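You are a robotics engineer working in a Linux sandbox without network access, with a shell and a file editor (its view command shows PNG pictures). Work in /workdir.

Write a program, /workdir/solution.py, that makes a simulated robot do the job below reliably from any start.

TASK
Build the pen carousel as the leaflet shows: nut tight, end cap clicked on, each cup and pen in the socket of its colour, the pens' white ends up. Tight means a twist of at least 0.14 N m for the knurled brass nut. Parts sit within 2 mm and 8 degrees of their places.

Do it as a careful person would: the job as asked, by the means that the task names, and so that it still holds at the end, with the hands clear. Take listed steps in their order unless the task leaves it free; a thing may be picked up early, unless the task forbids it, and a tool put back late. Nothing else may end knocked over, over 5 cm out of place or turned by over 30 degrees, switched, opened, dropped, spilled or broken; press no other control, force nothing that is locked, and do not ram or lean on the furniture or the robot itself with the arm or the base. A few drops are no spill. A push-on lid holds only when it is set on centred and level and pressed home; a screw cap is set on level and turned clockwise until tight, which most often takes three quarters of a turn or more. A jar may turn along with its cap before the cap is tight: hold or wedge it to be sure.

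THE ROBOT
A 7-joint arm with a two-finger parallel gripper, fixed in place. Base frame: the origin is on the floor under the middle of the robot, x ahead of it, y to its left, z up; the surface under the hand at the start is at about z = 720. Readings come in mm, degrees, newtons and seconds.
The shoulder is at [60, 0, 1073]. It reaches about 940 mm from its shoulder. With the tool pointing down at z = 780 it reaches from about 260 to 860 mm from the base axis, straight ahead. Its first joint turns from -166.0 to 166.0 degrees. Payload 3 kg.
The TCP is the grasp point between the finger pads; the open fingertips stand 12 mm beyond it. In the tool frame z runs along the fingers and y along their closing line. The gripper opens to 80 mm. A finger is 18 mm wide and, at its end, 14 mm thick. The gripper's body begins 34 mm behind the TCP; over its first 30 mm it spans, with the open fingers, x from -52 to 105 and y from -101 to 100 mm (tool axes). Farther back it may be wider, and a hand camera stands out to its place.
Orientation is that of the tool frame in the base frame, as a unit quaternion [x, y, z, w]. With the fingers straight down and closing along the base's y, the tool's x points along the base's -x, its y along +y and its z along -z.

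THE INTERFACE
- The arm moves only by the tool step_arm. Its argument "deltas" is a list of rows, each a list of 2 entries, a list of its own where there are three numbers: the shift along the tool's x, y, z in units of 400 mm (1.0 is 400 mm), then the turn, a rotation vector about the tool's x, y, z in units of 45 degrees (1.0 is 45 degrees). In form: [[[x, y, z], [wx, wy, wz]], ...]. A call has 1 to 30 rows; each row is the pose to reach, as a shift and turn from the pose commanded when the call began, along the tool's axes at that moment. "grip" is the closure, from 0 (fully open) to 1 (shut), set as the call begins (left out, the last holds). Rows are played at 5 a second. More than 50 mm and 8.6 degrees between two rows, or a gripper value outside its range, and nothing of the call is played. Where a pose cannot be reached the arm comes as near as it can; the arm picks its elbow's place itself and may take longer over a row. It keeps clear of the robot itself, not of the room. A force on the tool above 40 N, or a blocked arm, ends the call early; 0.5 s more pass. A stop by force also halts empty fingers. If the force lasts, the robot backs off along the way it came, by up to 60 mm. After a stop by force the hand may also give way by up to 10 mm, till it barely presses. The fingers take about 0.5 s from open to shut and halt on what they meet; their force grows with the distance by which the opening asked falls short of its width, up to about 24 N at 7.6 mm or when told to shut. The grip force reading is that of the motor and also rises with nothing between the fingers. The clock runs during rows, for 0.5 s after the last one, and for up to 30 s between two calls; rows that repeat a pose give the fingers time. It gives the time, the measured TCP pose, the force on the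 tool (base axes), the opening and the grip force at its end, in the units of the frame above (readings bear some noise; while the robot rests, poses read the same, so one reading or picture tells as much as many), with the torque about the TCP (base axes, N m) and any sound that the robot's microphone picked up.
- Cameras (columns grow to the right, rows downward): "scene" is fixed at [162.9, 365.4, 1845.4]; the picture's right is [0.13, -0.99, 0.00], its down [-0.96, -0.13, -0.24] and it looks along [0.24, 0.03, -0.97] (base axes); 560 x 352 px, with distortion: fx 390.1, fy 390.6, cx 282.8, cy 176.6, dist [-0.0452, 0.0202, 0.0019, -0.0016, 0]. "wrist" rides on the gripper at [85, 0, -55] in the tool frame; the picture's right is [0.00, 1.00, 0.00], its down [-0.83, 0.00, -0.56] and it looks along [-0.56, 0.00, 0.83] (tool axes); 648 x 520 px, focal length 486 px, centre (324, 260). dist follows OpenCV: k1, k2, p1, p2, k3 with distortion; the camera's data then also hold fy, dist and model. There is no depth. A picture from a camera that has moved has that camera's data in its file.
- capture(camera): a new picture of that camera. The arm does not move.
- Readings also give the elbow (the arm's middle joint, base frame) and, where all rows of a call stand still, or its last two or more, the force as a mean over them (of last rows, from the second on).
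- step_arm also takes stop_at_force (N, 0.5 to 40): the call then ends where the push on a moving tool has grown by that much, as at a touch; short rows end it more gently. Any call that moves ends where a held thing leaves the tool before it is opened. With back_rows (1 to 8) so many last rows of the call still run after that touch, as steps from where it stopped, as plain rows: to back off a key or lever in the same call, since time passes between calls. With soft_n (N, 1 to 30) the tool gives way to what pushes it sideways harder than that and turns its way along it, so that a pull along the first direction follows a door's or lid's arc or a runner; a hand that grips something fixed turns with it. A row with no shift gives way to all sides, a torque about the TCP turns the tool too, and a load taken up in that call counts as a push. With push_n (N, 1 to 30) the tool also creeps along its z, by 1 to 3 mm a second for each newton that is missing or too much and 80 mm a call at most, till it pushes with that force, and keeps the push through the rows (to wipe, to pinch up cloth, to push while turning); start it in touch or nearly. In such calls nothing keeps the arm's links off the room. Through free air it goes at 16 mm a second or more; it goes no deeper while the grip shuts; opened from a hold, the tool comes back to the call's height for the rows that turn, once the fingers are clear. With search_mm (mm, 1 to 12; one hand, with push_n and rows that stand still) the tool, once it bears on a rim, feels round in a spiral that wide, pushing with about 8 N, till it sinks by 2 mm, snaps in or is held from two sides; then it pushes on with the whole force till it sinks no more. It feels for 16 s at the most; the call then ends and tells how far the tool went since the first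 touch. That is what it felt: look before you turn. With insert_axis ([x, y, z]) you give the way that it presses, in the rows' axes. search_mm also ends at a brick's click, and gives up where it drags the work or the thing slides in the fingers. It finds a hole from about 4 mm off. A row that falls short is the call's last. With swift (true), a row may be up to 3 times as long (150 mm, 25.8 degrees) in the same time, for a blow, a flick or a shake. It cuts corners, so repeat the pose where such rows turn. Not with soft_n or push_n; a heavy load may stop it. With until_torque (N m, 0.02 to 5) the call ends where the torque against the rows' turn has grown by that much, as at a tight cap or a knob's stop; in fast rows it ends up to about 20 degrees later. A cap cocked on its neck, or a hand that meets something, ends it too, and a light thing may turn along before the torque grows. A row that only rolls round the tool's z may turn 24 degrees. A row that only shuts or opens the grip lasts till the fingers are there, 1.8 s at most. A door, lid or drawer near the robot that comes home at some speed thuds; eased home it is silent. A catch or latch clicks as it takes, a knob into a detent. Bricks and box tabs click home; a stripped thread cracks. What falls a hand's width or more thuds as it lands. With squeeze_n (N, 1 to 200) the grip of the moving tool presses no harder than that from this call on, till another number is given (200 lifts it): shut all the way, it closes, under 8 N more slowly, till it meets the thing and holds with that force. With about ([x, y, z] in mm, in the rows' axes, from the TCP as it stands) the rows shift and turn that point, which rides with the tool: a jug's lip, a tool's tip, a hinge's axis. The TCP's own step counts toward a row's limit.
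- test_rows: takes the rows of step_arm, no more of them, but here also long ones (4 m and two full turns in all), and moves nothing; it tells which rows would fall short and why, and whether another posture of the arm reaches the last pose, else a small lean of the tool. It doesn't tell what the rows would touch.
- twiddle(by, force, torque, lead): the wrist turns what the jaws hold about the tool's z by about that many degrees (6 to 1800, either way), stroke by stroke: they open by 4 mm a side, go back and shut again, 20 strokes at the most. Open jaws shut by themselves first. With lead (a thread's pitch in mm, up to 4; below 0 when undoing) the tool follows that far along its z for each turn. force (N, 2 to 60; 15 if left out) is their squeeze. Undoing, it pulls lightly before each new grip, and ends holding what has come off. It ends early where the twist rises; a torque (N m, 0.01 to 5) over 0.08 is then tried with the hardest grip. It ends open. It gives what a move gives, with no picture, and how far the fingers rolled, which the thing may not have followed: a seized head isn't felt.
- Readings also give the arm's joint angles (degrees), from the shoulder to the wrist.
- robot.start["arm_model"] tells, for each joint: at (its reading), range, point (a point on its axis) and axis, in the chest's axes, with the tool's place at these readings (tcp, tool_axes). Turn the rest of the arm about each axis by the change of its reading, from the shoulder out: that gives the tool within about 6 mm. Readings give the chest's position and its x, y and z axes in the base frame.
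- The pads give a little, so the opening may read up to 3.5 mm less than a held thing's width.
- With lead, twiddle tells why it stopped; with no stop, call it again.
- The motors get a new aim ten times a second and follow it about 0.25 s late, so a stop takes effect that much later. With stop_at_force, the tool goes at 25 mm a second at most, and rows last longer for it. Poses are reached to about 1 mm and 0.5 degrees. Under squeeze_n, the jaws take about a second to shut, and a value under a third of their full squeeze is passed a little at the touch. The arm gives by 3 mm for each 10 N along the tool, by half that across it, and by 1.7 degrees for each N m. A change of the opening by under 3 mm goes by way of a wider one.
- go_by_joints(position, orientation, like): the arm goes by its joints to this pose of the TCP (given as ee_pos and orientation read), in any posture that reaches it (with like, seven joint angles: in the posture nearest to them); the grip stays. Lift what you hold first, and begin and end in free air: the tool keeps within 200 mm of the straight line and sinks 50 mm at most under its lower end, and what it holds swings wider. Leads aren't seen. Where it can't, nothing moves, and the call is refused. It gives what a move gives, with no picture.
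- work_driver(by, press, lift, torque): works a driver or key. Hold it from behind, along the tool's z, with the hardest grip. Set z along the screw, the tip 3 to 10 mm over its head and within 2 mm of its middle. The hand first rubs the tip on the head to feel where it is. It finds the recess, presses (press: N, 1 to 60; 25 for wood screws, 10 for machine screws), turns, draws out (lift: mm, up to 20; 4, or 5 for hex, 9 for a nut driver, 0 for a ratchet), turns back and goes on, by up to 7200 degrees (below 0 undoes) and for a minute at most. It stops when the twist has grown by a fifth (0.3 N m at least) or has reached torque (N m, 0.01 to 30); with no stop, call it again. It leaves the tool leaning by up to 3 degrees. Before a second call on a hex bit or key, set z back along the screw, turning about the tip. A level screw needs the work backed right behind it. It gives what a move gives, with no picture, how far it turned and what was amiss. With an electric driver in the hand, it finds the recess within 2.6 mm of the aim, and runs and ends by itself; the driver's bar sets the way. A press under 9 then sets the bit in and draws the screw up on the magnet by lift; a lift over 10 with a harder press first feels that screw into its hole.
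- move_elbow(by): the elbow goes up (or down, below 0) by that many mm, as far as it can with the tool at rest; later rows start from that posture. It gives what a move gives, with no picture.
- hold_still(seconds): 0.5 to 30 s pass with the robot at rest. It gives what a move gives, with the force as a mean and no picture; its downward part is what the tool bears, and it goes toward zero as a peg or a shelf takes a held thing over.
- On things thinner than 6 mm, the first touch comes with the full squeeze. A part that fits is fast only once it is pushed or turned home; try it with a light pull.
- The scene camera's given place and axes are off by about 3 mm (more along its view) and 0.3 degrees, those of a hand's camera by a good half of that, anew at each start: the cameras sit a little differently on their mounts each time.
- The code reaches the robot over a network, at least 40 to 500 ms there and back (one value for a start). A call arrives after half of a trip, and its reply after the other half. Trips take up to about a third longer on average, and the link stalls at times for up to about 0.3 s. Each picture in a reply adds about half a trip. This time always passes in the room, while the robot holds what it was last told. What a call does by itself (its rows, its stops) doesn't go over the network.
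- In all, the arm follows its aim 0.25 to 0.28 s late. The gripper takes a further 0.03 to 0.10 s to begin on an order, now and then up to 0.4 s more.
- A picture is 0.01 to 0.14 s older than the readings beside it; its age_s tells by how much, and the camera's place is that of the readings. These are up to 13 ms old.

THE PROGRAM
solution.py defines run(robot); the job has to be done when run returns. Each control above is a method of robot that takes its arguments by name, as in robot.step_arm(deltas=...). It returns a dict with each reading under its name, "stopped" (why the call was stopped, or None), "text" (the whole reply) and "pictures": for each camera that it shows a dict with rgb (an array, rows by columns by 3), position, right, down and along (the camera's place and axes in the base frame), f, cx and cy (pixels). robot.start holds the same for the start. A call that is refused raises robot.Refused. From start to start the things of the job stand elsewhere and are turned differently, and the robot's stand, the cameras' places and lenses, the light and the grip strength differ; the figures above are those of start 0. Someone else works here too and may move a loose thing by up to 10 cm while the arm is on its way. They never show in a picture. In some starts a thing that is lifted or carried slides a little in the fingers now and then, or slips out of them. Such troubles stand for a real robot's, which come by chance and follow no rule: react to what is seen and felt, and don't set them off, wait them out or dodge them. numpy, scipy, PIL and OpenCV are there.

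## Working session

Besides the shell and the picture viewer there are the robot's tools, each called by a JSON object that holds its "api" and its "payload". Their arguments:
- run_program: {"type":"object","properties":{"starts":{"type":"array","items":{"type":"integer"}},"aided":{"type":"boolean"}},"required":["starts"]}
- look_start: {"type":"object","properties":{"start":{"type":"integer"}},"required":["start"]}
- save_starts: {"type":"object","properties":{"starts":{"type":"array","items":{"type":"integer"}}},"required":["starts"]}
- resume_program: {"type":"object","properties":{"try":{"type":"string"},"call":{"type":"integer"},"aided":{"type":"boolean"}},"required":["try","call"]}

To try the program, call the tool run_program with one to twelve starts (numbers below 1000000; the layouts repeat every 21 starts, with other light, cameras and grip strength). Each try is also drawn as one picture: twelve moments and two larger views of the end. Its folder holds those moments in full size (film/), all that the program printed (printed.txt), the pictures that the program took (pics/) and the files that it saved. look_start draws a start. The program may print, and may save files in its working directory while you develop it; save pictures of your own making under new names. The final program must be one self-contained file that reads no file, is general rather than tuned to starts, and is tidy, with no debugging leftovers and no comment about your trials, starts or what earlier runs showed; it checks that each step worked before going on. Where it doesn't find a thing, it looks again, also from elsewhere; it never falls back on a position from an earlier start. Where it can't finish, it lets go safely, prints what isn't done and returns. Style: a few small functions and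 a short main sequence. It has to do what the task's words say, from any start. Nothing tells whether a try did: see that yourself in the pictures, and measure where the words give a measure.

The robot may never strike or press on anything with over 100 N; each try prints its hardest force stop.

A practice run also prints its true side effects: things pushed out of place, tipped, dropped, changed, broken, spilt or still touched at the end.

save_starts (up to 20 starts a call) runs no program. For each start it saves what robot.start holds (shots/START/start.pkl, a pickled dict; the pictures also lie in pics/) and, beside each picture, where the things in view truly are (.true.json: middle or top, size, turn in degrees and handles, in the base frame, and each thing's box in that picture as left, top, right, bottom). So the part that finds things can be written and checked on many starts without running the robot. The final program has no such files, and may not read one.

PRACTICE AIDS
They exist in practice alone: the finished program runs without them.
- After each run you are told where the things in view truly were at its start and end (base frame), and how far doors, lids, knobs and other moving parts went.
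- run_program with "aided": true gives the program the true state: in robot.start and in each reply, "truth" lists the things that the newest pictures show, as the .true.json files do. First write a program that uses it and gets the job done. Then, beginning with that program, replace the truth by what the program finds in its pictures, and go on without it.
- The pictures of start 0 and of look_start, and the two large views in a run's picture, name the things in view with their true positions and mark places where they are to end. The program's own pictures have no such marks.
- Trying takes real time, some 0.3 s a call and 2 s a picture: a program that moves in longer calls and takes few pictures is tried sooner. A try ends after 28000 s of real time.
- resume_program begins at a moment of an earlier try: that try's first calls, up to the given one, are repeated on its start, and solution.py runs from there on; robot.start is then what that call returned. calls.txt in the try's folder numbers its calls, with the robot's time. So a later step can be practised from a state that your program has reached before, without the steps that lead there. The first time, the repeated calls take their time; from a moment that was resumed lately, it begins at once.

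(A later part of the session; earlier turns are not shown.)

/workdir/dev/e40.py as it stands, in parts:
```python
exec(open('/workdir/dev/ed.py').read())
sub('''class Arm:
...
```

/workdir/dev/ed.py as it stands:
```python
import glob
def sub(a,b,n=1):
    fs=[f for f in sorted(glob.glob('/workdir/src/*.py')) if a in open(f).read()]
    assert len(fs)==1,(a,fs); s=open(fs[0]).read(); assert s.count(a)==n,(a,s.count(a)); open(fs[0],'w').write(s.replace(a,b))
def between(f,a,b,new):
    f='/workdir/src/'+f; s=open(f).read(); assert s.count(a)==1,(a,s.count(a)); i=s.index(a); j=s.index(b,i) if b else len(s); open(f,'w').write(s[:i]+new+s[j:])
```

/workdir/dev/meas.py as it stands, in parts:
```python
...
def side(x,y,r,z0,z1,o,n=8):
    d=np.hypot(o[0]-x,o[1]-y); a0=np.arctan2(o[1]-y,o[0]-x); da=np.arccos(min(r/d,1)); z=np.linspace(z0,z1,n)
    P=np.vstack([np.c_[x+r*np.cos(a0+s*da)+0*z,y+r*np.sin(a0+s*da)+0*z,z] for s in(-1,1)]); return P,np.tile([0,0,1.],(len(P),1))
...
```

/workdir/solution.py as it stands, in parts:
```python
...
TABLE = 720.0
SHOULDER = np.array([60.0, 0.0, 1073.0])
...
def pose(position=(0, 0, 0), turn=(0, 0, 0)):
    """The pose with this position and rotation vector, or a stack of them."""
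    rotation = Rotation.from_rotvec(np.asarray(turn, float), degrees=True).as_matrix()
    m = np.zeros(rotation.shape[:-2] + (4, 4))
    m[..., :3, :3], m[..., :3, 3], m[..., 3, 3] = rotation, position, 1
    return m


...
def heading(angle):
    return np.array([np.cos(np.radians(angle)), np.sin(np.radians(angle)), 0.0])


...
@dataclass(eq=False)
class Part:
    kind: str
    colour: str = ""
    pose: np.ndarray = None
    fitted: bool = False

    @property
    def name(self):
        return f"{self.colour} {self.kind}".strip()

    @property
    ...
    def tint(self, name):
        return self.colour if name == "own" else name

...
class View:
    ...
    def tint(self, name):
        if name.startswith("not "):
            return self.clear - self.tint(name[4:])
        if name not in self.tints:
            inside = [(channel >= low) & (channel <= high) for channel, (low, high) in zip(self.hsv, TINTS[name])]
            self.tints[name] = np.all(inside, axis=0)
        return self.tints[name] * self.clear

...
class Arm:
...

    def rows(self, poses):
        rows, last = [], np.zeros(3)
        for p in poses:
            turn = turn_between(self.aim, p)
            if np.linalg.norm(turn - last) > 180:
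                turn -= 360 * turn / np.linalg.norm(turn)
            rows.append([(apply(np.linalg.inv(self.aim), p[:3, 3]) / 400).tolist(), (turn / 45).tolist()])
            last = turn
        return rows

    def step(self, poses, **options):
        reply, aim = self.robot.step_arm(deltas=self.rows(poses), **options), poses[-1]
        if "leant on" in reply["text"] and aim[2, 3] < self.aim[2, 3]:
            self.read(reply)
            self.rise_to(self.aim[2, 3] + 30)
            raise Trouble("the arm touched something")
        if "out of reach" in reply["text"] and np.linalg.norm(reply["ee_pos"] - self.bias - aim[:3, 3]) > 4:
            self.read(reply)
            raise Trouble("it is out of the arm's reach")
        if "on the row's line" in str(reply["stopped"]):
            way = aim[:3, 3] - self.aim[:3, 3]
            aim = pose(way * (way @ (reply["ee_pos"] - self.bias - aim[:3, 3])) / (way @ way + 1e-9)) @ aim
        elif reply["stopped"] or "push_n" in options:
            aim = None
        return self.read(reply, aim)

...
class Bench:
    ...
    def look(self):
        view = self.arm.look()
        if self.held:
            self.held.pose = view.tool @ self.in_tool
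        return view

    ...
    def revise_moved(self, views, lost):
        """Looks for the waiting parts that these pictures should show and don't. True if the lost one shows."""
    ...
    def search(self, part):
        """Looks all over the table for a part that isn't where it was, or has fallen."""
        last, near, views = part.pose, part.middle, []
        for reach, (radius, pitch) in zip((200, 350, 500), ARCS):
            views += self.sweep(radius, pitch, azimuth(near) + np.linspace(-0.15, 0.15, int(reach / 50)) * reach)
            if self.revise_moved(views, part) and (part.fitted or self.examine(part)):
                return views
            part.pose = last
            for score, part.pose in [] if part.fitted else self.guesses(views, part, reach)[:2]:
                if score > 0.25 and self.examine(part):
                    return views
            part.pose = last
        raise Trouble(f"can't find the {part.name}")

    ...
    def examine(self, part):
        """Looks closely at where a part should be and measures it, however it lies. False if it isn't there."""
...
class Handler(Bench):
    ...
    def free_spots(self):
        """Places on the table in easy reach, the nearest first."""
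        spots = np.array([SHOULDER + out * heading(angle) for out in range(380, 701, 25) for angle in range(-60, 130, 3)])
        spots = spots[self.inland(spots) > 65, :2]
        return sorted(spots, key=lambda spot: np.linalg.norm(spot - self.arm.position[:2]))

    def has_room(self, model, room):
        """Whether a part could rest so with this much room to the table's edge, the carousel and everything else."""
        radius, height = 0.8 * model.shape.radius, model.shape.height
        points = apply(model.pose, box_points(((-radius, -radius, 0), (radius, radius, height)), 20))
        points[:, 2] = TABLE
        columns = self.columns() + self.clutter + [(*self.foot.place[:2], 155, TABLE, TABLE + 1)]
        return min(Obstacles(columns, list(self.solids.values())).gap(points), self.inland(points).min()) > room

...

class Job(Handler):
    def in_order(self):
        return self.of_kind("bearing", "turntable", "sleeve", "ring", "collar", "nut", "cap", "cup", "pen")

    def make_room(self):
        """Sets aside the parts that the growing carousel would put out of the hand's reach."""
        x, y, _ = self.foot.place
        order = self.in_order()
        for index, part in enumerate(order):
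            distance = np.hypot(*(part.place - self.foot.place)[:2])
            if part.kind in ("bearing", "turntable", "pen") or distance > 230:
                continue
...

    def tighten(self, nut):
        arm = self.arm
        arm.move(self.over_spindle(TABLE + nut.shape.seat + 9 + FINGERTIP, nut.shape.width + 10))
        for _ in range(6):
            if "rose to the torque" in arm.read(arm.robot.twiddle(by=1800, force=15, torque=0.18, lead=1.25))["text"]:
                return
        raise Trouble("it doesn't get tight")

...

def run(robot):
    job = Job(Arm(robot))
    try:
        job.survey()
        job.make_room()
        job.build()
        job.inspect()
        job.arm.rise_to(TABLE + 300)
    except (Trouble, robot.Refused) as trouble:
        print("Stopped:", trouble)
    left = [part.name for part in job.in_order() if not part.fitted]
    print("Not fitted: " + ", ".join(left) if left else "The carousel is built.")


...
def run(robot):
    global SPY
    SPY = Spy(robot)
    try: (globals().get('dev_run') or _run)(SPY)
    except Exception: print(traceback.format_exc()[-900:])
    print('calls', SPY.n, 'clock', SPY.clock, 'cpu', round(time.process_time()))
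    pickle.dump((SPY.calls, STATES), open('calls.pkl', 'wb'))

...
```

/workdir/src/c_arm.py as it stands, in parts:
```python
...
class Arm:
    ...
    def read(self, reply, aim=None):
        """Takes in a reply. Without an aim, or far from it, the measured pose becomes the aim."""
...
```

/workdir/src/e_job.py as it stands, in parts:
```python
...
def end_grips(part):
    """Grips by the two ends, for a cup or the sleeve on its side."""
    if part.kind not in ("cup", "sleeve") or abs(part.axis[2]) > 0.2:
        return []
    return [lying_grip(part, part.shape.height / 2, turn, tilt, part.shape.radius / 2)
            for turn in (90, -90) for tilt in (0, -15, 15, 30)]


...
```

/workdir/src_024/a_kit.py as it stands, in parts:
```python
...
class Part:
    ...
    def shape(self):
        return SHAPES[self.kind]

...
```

```bash
cd /workdir && cut -c1-210 runs/025_start7/log.txt | sed 's/  */ /g' | grep -v "test None\|PIC" | sed -n 40,140p
```

```text
 36 . step16 [413.5, 393.2, 1053.2] F[-0.2, 0.2, -0.2] w80.1 j48 
 37 < measure_carousel = True turntable[413.2 391.7 744. ]-150.3/0.3 [0.91, 0.91, 0.91]
 37 < find_carousel = None 
 37 < recover red cup[741.7 -71. 742. ]56.1/90.0 = None 
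 37 > fit red cup[741.7 -71. 742. ]56.1/90.0 t=1078
 37 > pick red cup[741.7 -71. 742. ]56.1/90.0 t=1078
 38 < first_in_reach = [753.4 -53.6 753. ]roll-29tilt-0.0 clear [37.0] 
 39 . step18 {'grip': 0.0} [753.3, -54.0, 1051.2] F[0.1, -0.2, -0.7] w80.1 j20 
 40 . move0 {'by': 150} [753.7, -54.4, 1051.5] F[0.4, 0.0, 1.0] w80.1 j20 out of reach, approached as far as the arm can: row 1
 41 . step6 [752.6, -53.9, 900.6] F[0.1, -0.4, 0.4] w80.1 j17 
 42 < measure red cup[741.9 -70.8 742. ]56.4/90.0 = True [0.74, 0.74]
 42 < locate red cup[741.9 -70.8 742. ]56.4/90.0 = True 
 43 . step5 {'grip': 0.32} [752.4, -52.2, 791.8] F[0.1, -0.2, -0.1] w54.2 j15 
 44 < measure red cup[741.6 -70.5 742. ]56.6/90.0 = True [0.65, 0.65]
 45 . step2 [751.7, -52.4, 785.2] F[0.5, 0.3, -1.0] w54.2 j15 
 46 . step10 {'stop_at_force': 8} [751.7, -52.2, 756.2] F[-0.3, 0.8, 0.0] w54.2 j14 
 47 . step3 {'stop_at_force': 5} [751.5, -52.2, 753.0] F[-0.2, 0.4, 0.5] w54.2 j14 
 48 . step1 {'grip': 1.0} [751.6, -51.9, 753.0] F[0.2, -0.3, -0.4] w25.4 j14 
 48 ! take Trouble("it isn't between the fingers")
 48 ! pick Trouble("it isn't between the fingers")
 48 ! fit Trouble("it isn't between the fingers")
 48 > recover red cup[741.6 -70.5 742. ]56.6/90.0 t=1094
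 49 . step1 {'grip': 0.35} [751.6, -51.9, 753.1] F[0.6, -0.2, -0.7] w51.7 j14 
 49 > search red cup[741.8 -70.1 741.8]56.6/89.5 t=1095
 50 . step11 [751.3, -52.4, 1100.1] F[-0.5, 0.2, -0.1] w51.7 j20 
 52 . step11 {'grip': 0.0} [529.3, 224.5, 1145.5] F[0.3, -0.6, 0.4] w79.4 j36 
 55 . step7 {'grip': 0.0} [577.3, 50.0, 1143.8] F[0.2, 0.2, 0.5] w79.4 j25 
 58 . step7 {'grip': 0.0} [562.6, -129.5, 1143.7] F[-0.6, 1.3, -0.6] w79.4 j14 
 59 < identify = [] [0.87, 0.78, 0.62, 0.67, 0.77, 0.7]
 59 < revise_moved red cup[763. -28.3 720. ]0.0/0.0 = True 
 59 > examine red cup[763. -28.3 720. ]0.0/0.0 t=1105
 60 . step12 [762.4, -28.8, 1144.0] F[-0.4, -0.3, -0.7] w79.4 j14 
 61 . step8 [760.5, -27.0, 901.3] F[0.4, 0.0, -0.3] w79.4 j13 
 63 . step13 [762.1, -27.9, 900.6] F[0.5, -1.3, 0.2] w79.4 j29 
 64 . move0 {'by': 150} [762.1, -28.0, 900.5] F[-0.5, 0.2, 0.6] w79.4 j21 out of reach, approached as far as the arm can: row 1
 65 . step4 [761.5, -27.2, 835.3] F[1.3, -0.8, -0.6] w79.4 j19 
 67 . step4 [762.4, -27.8, 899.7] F[-0.2, 0.2, -0.3] w79.4 j20 
 68 . step13 [761.7, -29.1, 901.1] F[-0.1, -0.9, 0.0] w79.4 j36 
 69 . move0 {'by': 150} [761.5, -28.3, 901.1] F[-0.2, -0.4, 1.1] w79.4 j14 out of reach, approached as far as the arm can: row 1
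 71 . step13 [762.5, -28.1, 900.2] F[-0.4, 0.5, 0.5] w79.4 j30 
 72 . move0 {'by': 150} [762.5, -28.3, 900.1] F[0.5, 1.2, 0.0] w79.4 j19 out of reach, approached as far as the arm can: row 1
 73 . step4 [761.3, -26.8, 835.8] F[-0.2, 0.6, 0.7] w79.4 j18 
 74 < examine red cup[764.4 -27.5 720. ]0.0/0.0 = True middle [764.4 -27.5 741. ] axis [0. 0. 1.] TRUE [764.0, -27.0, 741.0] yaw 21.0 tilt 0 [0.81]
 74 < search red cup[764.4 -27.5 720. ]0.0/0.0 = [,,] middle [764.4 -27.5 741. ] axis [0. 0. 1.] TRUE [764.0, -27.0, 741.0] yaw 21.0 tilt 0 
 74 > find_carousel t=1129
 75 . step8 [762.4, -28.6, 1049.5] F[-0.1, 0.4, -1.3] w79.4 j22 
 76 . step16 [413.8, 393.1, 1053.6] F[0.4, 0.4, 0.2] w79.4 j42 
 77 < measure_carousel = True turntable[412.9 391.8 744. ]-150.3/0.3 [0.91, 0.91, 0.91]
 77 < find_carousel = None 
 77 < recover red cup[764.4 -27.5 720. ]0.0/0.0 = None 
 77 > fit red cup[764.4 -27.5 720. ]0.0/0.0 t=1136
 77 > pick red cup[764.4 -27.5 720. ]0.0/0.0 t=1136
 78 < first_in_reach = [764.4 -27.5 760. ]roll17tilt-0.0 clear [37.0] 
 79 . step16 {'grip': 0.0} [761.9, -28.8, 1050.1] F[0.0, 0.3, -0.3] w79.4 j15 
 80 . step6 [762.1, -28.9, 906.6] F[0.5, 0.0, 0.2] w79.4 j13 
 81 < measure red cup[764.6 -27.5 720. ]0.0/0.0 = True [0.82]
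 81 < locate red cup[764.6 -27.5 720. ]0.0/0.0 = True 
 82 . step5 {'grip': 0.3} [762.8, -25.8, 788.3] F[0.3, -0.1, -0.2] w55.3 j11 
 83 < measure red cup[764.5 -27.3 720. ]0.0/0.0 = True [0.76]
 84 . step2 [763.2, -25.7, 782.1] F[-1.5, -0.2, -0.6] w55.3 j11 
 85 . step7 {'stop_at_force': 8} [763.9, -26.4, 764.6] F[-0.2, -0.4, 1.0] w55.3 j10 
 86 . step4 {'stop_at_force': 5} [764.8, -26.6, 761.1] F[-0.3, -0.5, -0.6] w55.3 j10 
 87 . step1 {'grip': 1.0} [764.8, -26.6, 761.0] F[-0.4, 0.1, 0.1] w43.0 j10 
 87 < take red cup[764.5 -27.3 720. ]0.0/0.0 = None 
 87 < pick red cup[764.5 -27.3 720. ]0.0/0.0 = None 
 87 > insert t=1151
 88 < first_in_reach = [353. 358.5 790.7]roll9tilt0.3 clear [4.0] 
 88 < best_way = [210.00,0] 
 89 . step6 [763.6, -27.7, 922.8] F[-0.9, -0.4, 0.4] w43.0 j12 
 90 . step16 [353.8, 361.8, 925.7] F[0.1, -0.7, -0.2] w43.0 j42 
 91 . step2 [353.8, 360.8, 915.5] F[0.7, -0.5, -0.5] w43.0 j42 
 92 < measure_held = True in_tool [ 0.51 -0.4 40.18] axis [0.6 0.3] [0.77, 0.77]
 92 < measure_carousel = True turntable[413.2 391.6 744. ]-150.4/0.3 [0.89, 0.89, 0.91]
 93 . step2 [353.8, 360.7, 915.5] F[0.0, 1.0, -0.7] w43.0 j42 
 94 . step5 [353.0, 359.3, 805.3] F[-0.8, 0.0, -1.3] w43.0 j29 
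 95 < measure_held = True in_tool [ 1.22 -0.49 38.94] axis [1.2 0.4] [0.76, 0.79]
 95 < measure_carousel = True turntable[413.4 391.5 744. ]-150.4/0.3 [0.85, 0.85, 0.81]
 96 . step5 {'stop_at_force': 7} [352.7, 359.8, 802.6] F[1.0, -0.5, 0.1] w43.0 j29 
 97 . step15 {'stop_at_force': 7} [352.6, 359.2, 792.4] F[0.6, -0.4, -0.2] w43.0 j28 
 98 . step4 {'stop_at_force': 5} [353.0, 359.3, 791.3] F[0.7, 0.5, 1.3] w43.0 j28 stopped in row 4: touch
 98 < enter = True 
 98 < insert = None 
 99 . step1 {'grip': 0.32} [353.0, 359.3, 791.3] F[-0.7, -0.4, -0.5] w54.0 j28 
 100 . step5 [353.7, 358.1, 905.2] F[-0.5, 0.2, 1.2] w54.0 j44 
 101 < measure_carousel = True turntable[413.4 391.5 744. ]-150.8/0.3 [0.89, 0.89, 0.9]
 101 < check red cup[352.3 357.4 750.4]58.9/0.3 = None [0.85]
 101 < fit red cup[352.3 357.4 750.4]58.9/0.3 = None 
 102 . step5 [353.3, 357.7, 1020.7] F[-0.3, 0.2, -0.5] w54.0 j41 
```

```bash
cd /workdir && python - <<'E'
exec(open('/workdir/dev/ed.py').read())
sub('turn, tilt, part.shape.radius / 2)','turn, tilt, part.shape.radius - 4)')
sub('"""Grips by the two ends, for a cup or the sleeve on its side."""','"""Grips by the two ends of its upper wall, for a cup or the sleeve on its side."""')
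E
OMP_NUM_THREADS=1 python dev/mkres.py 024_start7 551 1
```

```text
375
```

{"api": "resume_program", "payload": {"try": "024_start7", "call": 551, "aided": true}}

```text
start 7: the program ran to its end; ended at 1173 s after 106 calls; force stops 0; side effects: none; picture: runs/026_start7/film.png
truly, at the start (base frame, mm): carousel foot middle [413.0, 392.0, 784.0], turned -27.0 degrees; sealed bearing middle [21.0, 546.0, 725.0], turned -1.0 degrees; carousel turntable middle [250.0, 558.0, 754.0], turned -36.0 degrees; wooden sleeve middle [367.0, 164.0, 743.0], turned 119.0 degrees; pen ring middle [268.0, 307.0, 728.0], turned -151.0 degrees; nylon collar middle [457.0, 111.0, 724.0], turned -160.0 degrees; red clip cup middle [469.0, 190.0, 741.0], turned 24.0 degrees; red felt pen middle [582.0, 273.0, 795.0], turned -39.0 degrees; orange clip cup middle [37.0, 656.0, 741.0], turned 141.0 degrees; orange felt pen middle [513.0, 264.0, 795.0], turned -39.0 degrees; yellow clip cup middle [126.0, 695.0, 741.0], turned -144.0 degrees; yellow felt pen middle [550.0, 234.0, 795.0], turned -39.0 degrees; green clip cup middle [728.0, 265.0, 741.0], turned 110.0 degrees; green felt pen middle [613.0, 312.0, 795.0], turned -39.0 degrees; blue clip cup middle [185.0, 382.0, 741.0], turned 40.0 degrees; blue felt pen middle [545.0, 303.0, 795.0], turned -39.0 degrees
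truly, at the end (base frame, mm): carousel turntable middle [413.0, 392.0, 778.0], turned -60.0 degrees; wooden sleeve middle [413.0, 392.0, 773.0], turned 52.0 degrees; pen ring middle [413.0, 393.0, 804.0], turned 180.0 degrees; nylon collar middle [413.0, 392.0, 816.0], turned -130.0 degrees; red clip cup middle [352.0, 357.0, 771.0], turned 22.0 degrees; orange clip cup middle [37.0, 656.0, 741.0], turned 141.0 degrees; orange felt pen middle [513.0, 264.0, 795.0], turned -39.0 degrees; yellow clip cup middle [126.0, 695.0, 741.0], turned -144.0 degrees; blue clip cup middle [185.0, 382.0, 741.0], turned 40.0 degrees; blue felt pen middle [545.0, 303.0, 795.0], turned -39.0 degrees; purple clip cup middle [58.0, 464.0, 741.0], turned -172.0 degrees; purple felt pen middle [576.0, 342.0, 795.0], turned -39.0 degrees; knurled brass nut middle [413.0, 392.0, 829.0], turned -9.0 degrees; black end cap middle [413.0, 392.0, 847.0], turned -150.0 degrees; pen block middle [563.0, 288.0, 738.0], turned -39.0 degrees; carousel leaflet middle [602.0, 651.0, 853.0], turned -45.0 degrees
red cup: something is in the fingers' way
Not fitted: orange cup, yellow cup, green cup, blue cup, purple cup, red pen, orange pen, yellow pen, green pen, blue pen, purple pen
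calls 104 clock 1172.7 cpu 15
```

```bash
cd /workdir && cut -c1-190 runs/026_start7/log.txt | sed 's/  */ /g' | grep -v "test None\|PIC" | sed -n 55,125p
```

```text
 46 . step4 {'stop_at_force': 5} [752.3, -53.1, 761.0] F[1.1, 0.7, 0.1] w53.9 j14 
 47 . step1 {'grip': 1.0} [752.3, -53.2, 761.1] F[0.6, 0.1, 0.8] w41.5 j14 
 47 < take red cup[742.1 -71. 742. ]56.6/90.0 = None 
 47 < pick red cup[742.1 -71. 742. ]56.6/90.0 = None 
 47 > put_down t=1093
 48 . step3 [752.5, -53.1, 781.2] F[0.1, 0.3, -0.1] w41.5 j14 
 49 < measure_held = True in_tool [ -0.74 -21.2 18.62] axis [ 0. 57.3] [0.75, 0.78]
 49 < first_in_reach = None clear [] 
 49 < first_in_reach = None clear [] 
 49 < first_in_reach = None clear [] 
 49 < first_in_reach = None clear [] 
 49 < first_in_reach = None clear [] 
 49 < first_in_reach = None clear [] 
 49 < first_in_reach = None clear [] 
 49 < first_in_reach = None clear [] 
 49 < first_in_reach = None clear [] 
 49 < first_in_reach = None clear [] 
 49 < first_in_reach = None clear [] 
 49 < first_in_reach = None clear [] 
 49 < first_in_reach = None clear [] 
 49 < first_in_reach = None clear [] 
 49 < first_in_reach = None clear [] 
 49 < first_in_reach = None clear [] 
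 49 < first_in_reach = None clear [] 
 49 < first_in_reach = None clear [] 
 49 < first_in_reach = None clear [] 
 49 < first_in_reach = None clear [] 
 49 < first_in_reach = None clear [] 
 49 < first_in_reach = None clear [] 
 49 < first_in_reach = None clear [] 
 49 < first_in_reach = None clear [] 
 49 < first_in_reach = None clear [] 
 49 < first_in_reach = None clear [] 
 49 < first_in_reach = None clear [] 
 49 < first_in_reach = None clear [] 
 49 < first_in_reach = None clear [] 
 49 < first_in_reach = None clear [] 
 49 < first_in_reach = None clear [] 
 49 < first_in_reach = None clear [] 
 49 < first_in_reach = None clear [] 
 49 < first_in_reach = None clear [] 
 49 < first_in_reach = None clear [] 
 49 < first_in_reach = None clear [] 
 49 < first_in_reach = None clear [] 
 49 < first_in_reach = None clear [] 
 49 < first_in_reach = None clear [] 
 49 < first_in_reach = None clear [] 
 49 < first_in_reach = None clear [] 
 49 < first_in_reach = None clear [] 
 49 < first_in_reach = None clear [] 
 49 < first_in_reach = None clear [] 
 49 < first_in_reach = None clear [] 
 49 < first_in_reach = None clear [] 
 49 < first_in_reach = None clear [] 
 49 < first_in_reach = None clear [] 
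 49 < first_in_reach = None clear [] 
 49 < first_in_reach = None clear [] 
 49 < first_in_reach = None clear [] 
 49 < first_in_reach = None clear [] 
 49 < first_in_reach = None clear [] 
 49 < first_in_reach = None clear [] 
 49 < first_in_reach = None clear [] 
 49 < first_in_reach = None clear [] 
 49 < first_in_reach = None clear [] 
 49 < first_in_reach = None clear [] 
 49 < first_in_reach = None clear [] 
 49 < first_in_reach = None clear [] 
 49 < first_in_reach = None clear [] 
 49 < first_in_reach = None clear [] 
 49 < first_in_reach = None clear [] 
 49 < first_in_reach = None clear [] 
```

```bash
cd /workdir && cut -c1-190 runs/026_start7/log.txt | sed 's/  */ /g' | grep -v "test None\|PIC\|None clear \[\]" | sed -n 60,125p
```

```text
 48 . step3 [752.5, -53.1, 781.2] F[0.1, 0.3, -0.1] w41.5 j14 
 49 < measure_held = True in_tool [ -0.74 -21.2 18.62] axis [ 0. 57.3] [0.75, 0.78]
 50 < first_in_reach = [713.7 -33.8 760.6]roll-30tilt0.4 clear [37.0] 
 51 . step3 [752.1, -53.1, 800.6] F[0.5, 0.3, 0.0] w41.5 j15 
 52 . step3 [712.7, -33.5, 800.5] F[0.5, 0.0, -0.5] w41.5 j16 
 53 . move0 {'by': 150} [713.0, -33.3, 800.8] F[1.1, 0.4, -0.2] w41.5 j0 out of reach, approached as far as the arm can: row 1
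 54 . step3 [713.1, -33.6, 780.8] F[0.9, 0.8, 0.5] w41.5 j0 
 55 . step9 {'stop_at_force': 4} [713.0, -33.5, 763.9] F[1.2, -0.4, 0.3] w41.5 j0 
 56 . step9 {'stop_at_force': 3} [713.5, -33.6, 761.3] F[0.5, -0.6, 0.7] w41.5 j0 stopped in row 8: touch
 56 < lower_to = True 
 57 . step1 {'grip': 0.35} [713.5, -33.6, 761.3] F[-0.7, 0.6, -0.8] w52.6 j0 
 58 . step6 [713.0, -34.3, 894.9] F[0.5, 0.0, -0.5] w52.6 j-0 
 58 < put_down = None 
 58 > pick red cup[702.7 -51.9 742. ]57.0/90.0 t=1108
 59 < first_in_reach = [724.5 -18.3 742. ]roll59tilt47.0 clear [8.0] 
 60 . step15 {'grip': 0.0} [724.2, -17.4, 894.5] F[-0.4, -0.7, -0.7] w80.2 j2 
 61 . step2 [723.7, -18.7, 887.3] F[-0.5, 0.3, -0.5] w80.2 j2 
 62 < measure red cup[706.8 -53. 742. ]56.9/90.0 = True [0.81, 0.81]
 62 < locate red cup[706.8 -53. 742. ]56.9/90.0 = True 
 63 . step5 {'grip': 0.3} [726.7, -20.6, 791.2] F[-0.3, -0.2, -0.1] w56.1 j2 
 64 < measure red cup[706.9 -52.8 742. ]56.7/90.0 = True [0.82, 0.82]
 65 . step2 [727.9, -18.4, 785.0] F[-0.6, 0.4, 0.0] w56.1 j2 
 66 . step14 {'stop_at_force': 8} [728.0, -18.1, 745.5] F[0.0, -0.2, 0.1] w56.1 j1 
 67 . step3 {'stop_at_force': 5} [727.9, -18.2, 742.3] F[1.1, 0.8, -0.8] w56.1 j1 
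 68 . step1 {'grip': 1.0} [727.9, -18.2, 742.2] F[-1.8, -0.4, -0.2] w42.0 j1 
 68 < take red cup[706.9 -52.8 742. ]56.7/90.0 = None 
 68 < pick red cup[706.9 -52.8 742. ]56.7/90.0 = None 
 68 > put_down t=1122
 69 . step3 [728.1, -18.0, 762.6] F[-0.1, 0.4, -0.1] w42.0 j1 
 70 < measure_held = True in_tool [27.14 -0.38 29.84] axis [-38.6 0.2] [0.86, 0.87]
 71 < first_in_reach = [739.8 0.1 760.3]roll60tilt-42.4 clear [3.0] 
 72 . step3 [727.6, -18.7, 801.2] F[-0.3, 0.8, 0.5] w42.0 j1 
 73 . step13 [738.8, -0.7, 801.0] F[0.4, 0.0, -0.7] w42.0 j51 
 74 . move0 {'by': 150} [739.0, 0.8, 801.0] F[-0.4, -0.1, -0.3] w42.0 j20 out of reach, approached as far as the arm can: row 1
 75 . step3 [738.8, 0.2, 780.5] F[-0.5, 0.3, -0.9] w42.0 j21 
 76 . step9 {'stop_at_force': 4} [738.6, 0.7, 763.8] F[0.2, -0.6, 0.0] w42.0 j21 
 77 . step9 {'stop_at_force': 3} [739.4, 0.3, 761.9] F[-0.5, 0.1, 0.5] w42.0 j21 stopped in row 6: touch
 77 < lower_to = True 
 78 . step1 {'grip': 0.32} [739.4, 0.4, 761.9] F[-0.1, 0.3, -1.0] w54.1 j21 
 79 . step6 [738.4, -1.4, 895.2] F[0.2, 0.0, 0.9] w54.1 j20 
 79 < put_down = None 
 79 > pick red cup[740. 0. 720.]60.0/0.0 t=1139
 80 < first_in_reach = [740. 0. 760.]roll22tilt-0.0 clear [37.0] 
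 81 . step2 [738.5, -1.4, 905.7] F[0.5, -1.5, -0.2] w54.1 j20 
 82 . step9 {'grip': 0.0} [738.5, -0.8, 905.3] F[0.9, 0.4, 0.1] w80.0 j-13 
 83 < measure red cup[739.6 -0. 720. ]0.0/0.0 = True [0.81]
 83 < locate red cup[739.6 -0. 720. ]0.0/0.0 = True 
 84 . step5 {'grip': 0.3} [739.5, 1.1, 789.3] F[0.1, -0.4, 0.1] w55.8 j-10 
 85 < measure red cup[740.4 0.1 720. ]0.0/0.0 = True [0.79]
 86 . step2 [740.1, 1.0, 783.4] F[-0.3, -0.1, -0.4] w55.8 j-10 
 87 . step7 {'stop_at_force': 8} [739.3, 1.0, 762.6] F[-0.2, -0.5, 0.4] w55.8 j-11 
 88 . step3 {'stop_at_force': 5} [739.4, 1.0, 760.8] F[0.0, 0.7, -0.5] w55.8 j-11 
 89 . step1 {'grip': 1.0} [739.1, 0.6, 760.7] F[-0.2, -0.7, -0.7] w42.9 j-11 
 89 < take red cup[740.4 0.1 720. ]0.0/0.0 = None 
 89 < pick red cup[740.4 0.1 720. ]0.0/0.0 = None 
 89 > insert t=1152
 90 < first_in_reach = [352.2 357.1 790.4]roll9tilt0.3 clear [5.5] 
 90 < best_way = [210.00,0] 
 91 . step6 [740.1, -0.7, 922.9] F[-0.7, 0.2, 0.1] w42.9 j-13 
 92 . step15 [352.1, 358.7, 925.0] F[-0.5, -0.2, 0.0] w42.9 j10 
 93 . step2 [352.6, 358.8, 915.6] F[0.1, 0.0, -0.4] w42.9 j10 
 94 < measure_held = True in_tool [-1.56 -0.24 39.83] axis [0.8 0.1] [0.77, 0.79]
 94 < measure_carousel = True turntable[413.2 391.8 744. ]-150.4/0.3 [0.92, 0.92, 0.91]
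 95 . step2 [351.5, 358.0, 914.9] F[0.7, 0.6, 0.3] w42.9 j10 
 96 . step5 [352.1, 357.8, 805.6] F[-0.2, 0.3, -0.6] w42.9 j6 
 97 < measure_held = True in_tool [-1.28 -0.36 39.73] axis [0.6 0.2] [0.78, 0.78]
```

```bash
cd /workdir && cat src/[a-y]_*.py > /tmp/f.py && awk 'length>120{print FILENAME":"FNR": "$0}' src/[a-y]_*.py; python - <<'E'
import ast,re,collections
s=open('/tmp/f.py').read(); t=ast.parse(s)
names=[]
for n in ast.walk(t):
    if isinstance(n,(ast.FunctionDef,ast.ClassDef)): names.append(n.name)
    if isinstance(n,ast.Name) and isinstance(n.ctx,ast.Store): names.append(n.id)
    if isinstance(n,ast.Attribute) and isinstance(n.ctx,ast.Store): names.append(n.attr)
    if isinstance(n,ast.alias): names.append(n.asname or n.name)
    if isinstance(n,ast.arg): names.append(n.arg)
print('once:',[n for n in set(names) if len(re.findall(r'\b'+n+r'\b',s))<2])
for f in ast.walk(t):
    if isinstance(f,ast.FunctionDef):
        st={n.id for n in ast.walk(f) if isinstance(n,ast.Name) and isinstance(n.ctx,ast.Store)}|{a.arg for a in f.args.args}
        ld={n.id for n in ast.walk(f) if isinstance(n,ast.Name) and isinstance(n.ctx,ast.Load)}
        u=st-ld-{'_','self'}
        if u: print('unused in',f.name,u)
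print('no doc:',[f.name for f in ast.walk(t) if isinstance(f,(ast.FunctionDef,ast.ClassDef)) and not ast.get_docstring(f) and f.end_lineno-f.lineno>5])
print('long:',[(f.name,f.end_lineno-f.lineno) for f in ast.walk(t) if isinstance(f,ast.FunctionDef) and f.end_lineno-f.lineno>22])
for k in re.findall(r'^    "([a-z ]+)": \(\(',s,re.M): print(k,s.count('"'+k+'"'),end='; ')
E
sed -n 108,121p src/b_vision.py
```

```text
src/b_vision.py:221:     """The lines that bound the table top, each as its outward normal and its offset, and the places that aren't bare."""
src/e_job.py:191:         spots = np.array([SHOULDER + out * heading(angle) for out in range(380, 701, 25) for angle in range(-60, 130, 3)])
src/e_job.py:206:             spots = (spot for spot in self.free_spots() if self.has_room(Part(self.held.kind, pose=pose((*spot, TABLE))), room))
once: ['run']
no doc: ['Part', 'Job', 'run', 'tint', 'rows', 'step', '__init__', 'tighten', 'misfit']
long: [('outline', 24), ('refine', 28), ('clouds', 27)]
red 2; orange 2; yellow 2; green 2; blue 2; purple 2; brass 3; wood 7; light wood 2; vivid 2; grey 8; dark 5; pale 5;     def hsv(self):
        hue, saturation, value = to_hsv(self.image)
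        wood = (hue > 15) & (hue < 36) & (saturation > 0.25) & (saturation < 0.6)
        return hue, saturation, value / np.median(value[wood] if wood.mean() > 0.02 else value)

    def tint(self, name):
        if name.startswith("not "):
            return self.clear - self.tint(name[4:])
        if name not in self.tints:
            inside = [(channel >= low) & (channel <= high) for channel, (low, high) in zip(self.hsv, TINTS[name])]
            self.tints[name] = np.all(inside, axis=0)
        return self.tints[name] * self.clear

    def sample(self, layer, pixels):
```

```bash
cd /workdir && cat > dev/e41.py <<'E'
exec(open('/workdir/dev/ed.py').read())
sub('"""The lines that bound the table top, each as its outward normal and its offset, and the places that aren\'t bare."""',
    '"""The lines that bound the table top (outward normal and offset), and the places that aren\'t bare."""')
sub('''        spots = np.array([SHOULDER + out * heading(angle) for out in range(380, 701, 25) for angle in range(-60, 130, 3)])
''','''        spots = SHOULDER + [out * heading(angle) for out in range(380, 701, 25) for angle in range(-60, 130, 3)]
''')
sub('''            spots = (spot for spot in self.free_spots() if self.has_room(Part(self.held.kind, pose=pose((*spot, TABLE))), room))
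            for spot in itertools.islice(spots, 40):
                yield [pose((*spot, TABLE), turn * Z) for turn in range(0, 360, 15)]
''','''            models = (Part(self.held.kind, pose=pose((*spot, TABLE))) for spot in self.free_spots())
            for model in itertools.islice((model for model in models if self.has_room(model, room)), 40):
                yield [pose(model.place, turn * Z) for turn in range(0, 360, 15)]
''')
sub('''            if self.revise_moved(views, part) and (part.fitted or self.examine(part)):
''','''            if not views:
                continue
            if self.revise_moved(views, part) and (part.fitted or self.examine(part)):
''')
sub('''class Part:
''','''class Part:
    """One part of the kit, and what is known of where it is."""
''')
sub('''class Job(Handler):
''','''class Job(Handler):
    """The leaflet's steps, each with its check, and what to do after trouble."""

''')
sub('''def run(robot):
    job''','''def run(robot):
    """Finds the parts, builds the carousel and looks it over."""
    job''')
sub('''    def tint(self, name):
        if name.startswith''','''    def tint(self, name):
        """The free pixels that have this tint."""
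        if name.startswith''')
sub('''    def rows(self, poses):
''','''    def rows(self, poses):
        """The poses as shifts and turns from the aim."""
''')
sub('''    def step(self, poses, **options):
''','''    def step(self, poses, **options):
        """Plays the poses in one call, and keeps track of the aim however it ends."""
''')
sub('''    def tighten(self, nut):
''','''    def tighten(self, nut):
        """Runs the nut down the thread till its twist is past what the leaflet asks."""
''')
sub('''        if self.held:
            self.held.pose = view.tool @ self.in_tool
        return view''','''        if self.held:
            self.held.pose = view.tool @ self.in_tool
        return view''')
E
python dev/e41.py && cat src/[a-y]_*.py > solution.py && python -c "
import solution" && awk 'length>120' solution.py | wc -l; grep -n "#" solution.py | grep -v "# ----" | cut -c1-130 | sed -n 20,60p; grep -n -i "trial\|start [0-9]\|earlier\|debug\|open(" solution.py; rm -rf __pycache__; df -h /workdir | tail -1
```

```text
0
169:WOOD = np.array([1.0, 0.775, 0.59])     # the table's colour in white light
170:PEN_HUES = dict(zip(COLOURS, (3, 21, 54, 132, -141, -108)))     # counted round the table's colour, which pens mirror
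412:CELL = 1.5      # of the grids on which things are sought
699:ANYHOW = (5, 5, 5, 10, 10, 0)       # spreads of a thing that may lie at any angle, along its own axes
818:FINGERTIP = 12.3        # beyond the TCP
819:PALM = 34.0             # behind the TCP
820:FLANGE = 210.0          # behind the TCP, level with the wrist
824:STRETCHES = (195.0, 711.0)      # from the shoulder to the wrist
827:    ((-23, -103, -75), (23, 103, -PALM)), ((-27, -103, -115), (27, 103, -75)),      # body
828:    ((-53, -17, -80), (-27, 17, -42)),                                              # box on its side
829:    ((76, -14, -82), (108, 14, -48)), ((27, -6, -98), (55, 6, -78)), ((55, -6, -88), (76, 6, -68)),  # camera
830:    ((-36, -91, -150), (36, -30, -110)))]                                           # cuff
937:                    + 30 * max(0, -0.27 - tool[2, 0]))      # a low camera gets in the way at the carousel
967:        self.clicked = False    # whether the last sound of a catch was that of its taking
1073:ON_TABLE = (3, 3, 0, 0, 0, 0)           # spreads of a thing that stays level
1075:IN_FINGERS = (2, 0.5, 2, 0.7, 2, 3)     # along and about the tool's axes
1079:GOOD = 0.45                             # agreement of a part's edges with pictures that show it
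1080:SURE = 0.55                             # score of a sighting that can be trusted
1081:ARCS = ((520, 12), (630, 20), (400, 0))  # for looking over the table: radius, and the camera's pitch outward
1329:            highest = 2 * shape.radius if shape.skin == "grey" else np.inf      # much in the background is grey
1477:            along = 124 if slant < 35 else 100      # so that the camera sees its tip
/dev/vda        252G  2.8G   79G   4% /
```

```bash
cd /workdir && cp solution.py /workdir/dev/final_027.py && cat src/[a-y]_*.py src/z_dev.py > solution.py
```

```text
(no output)
```

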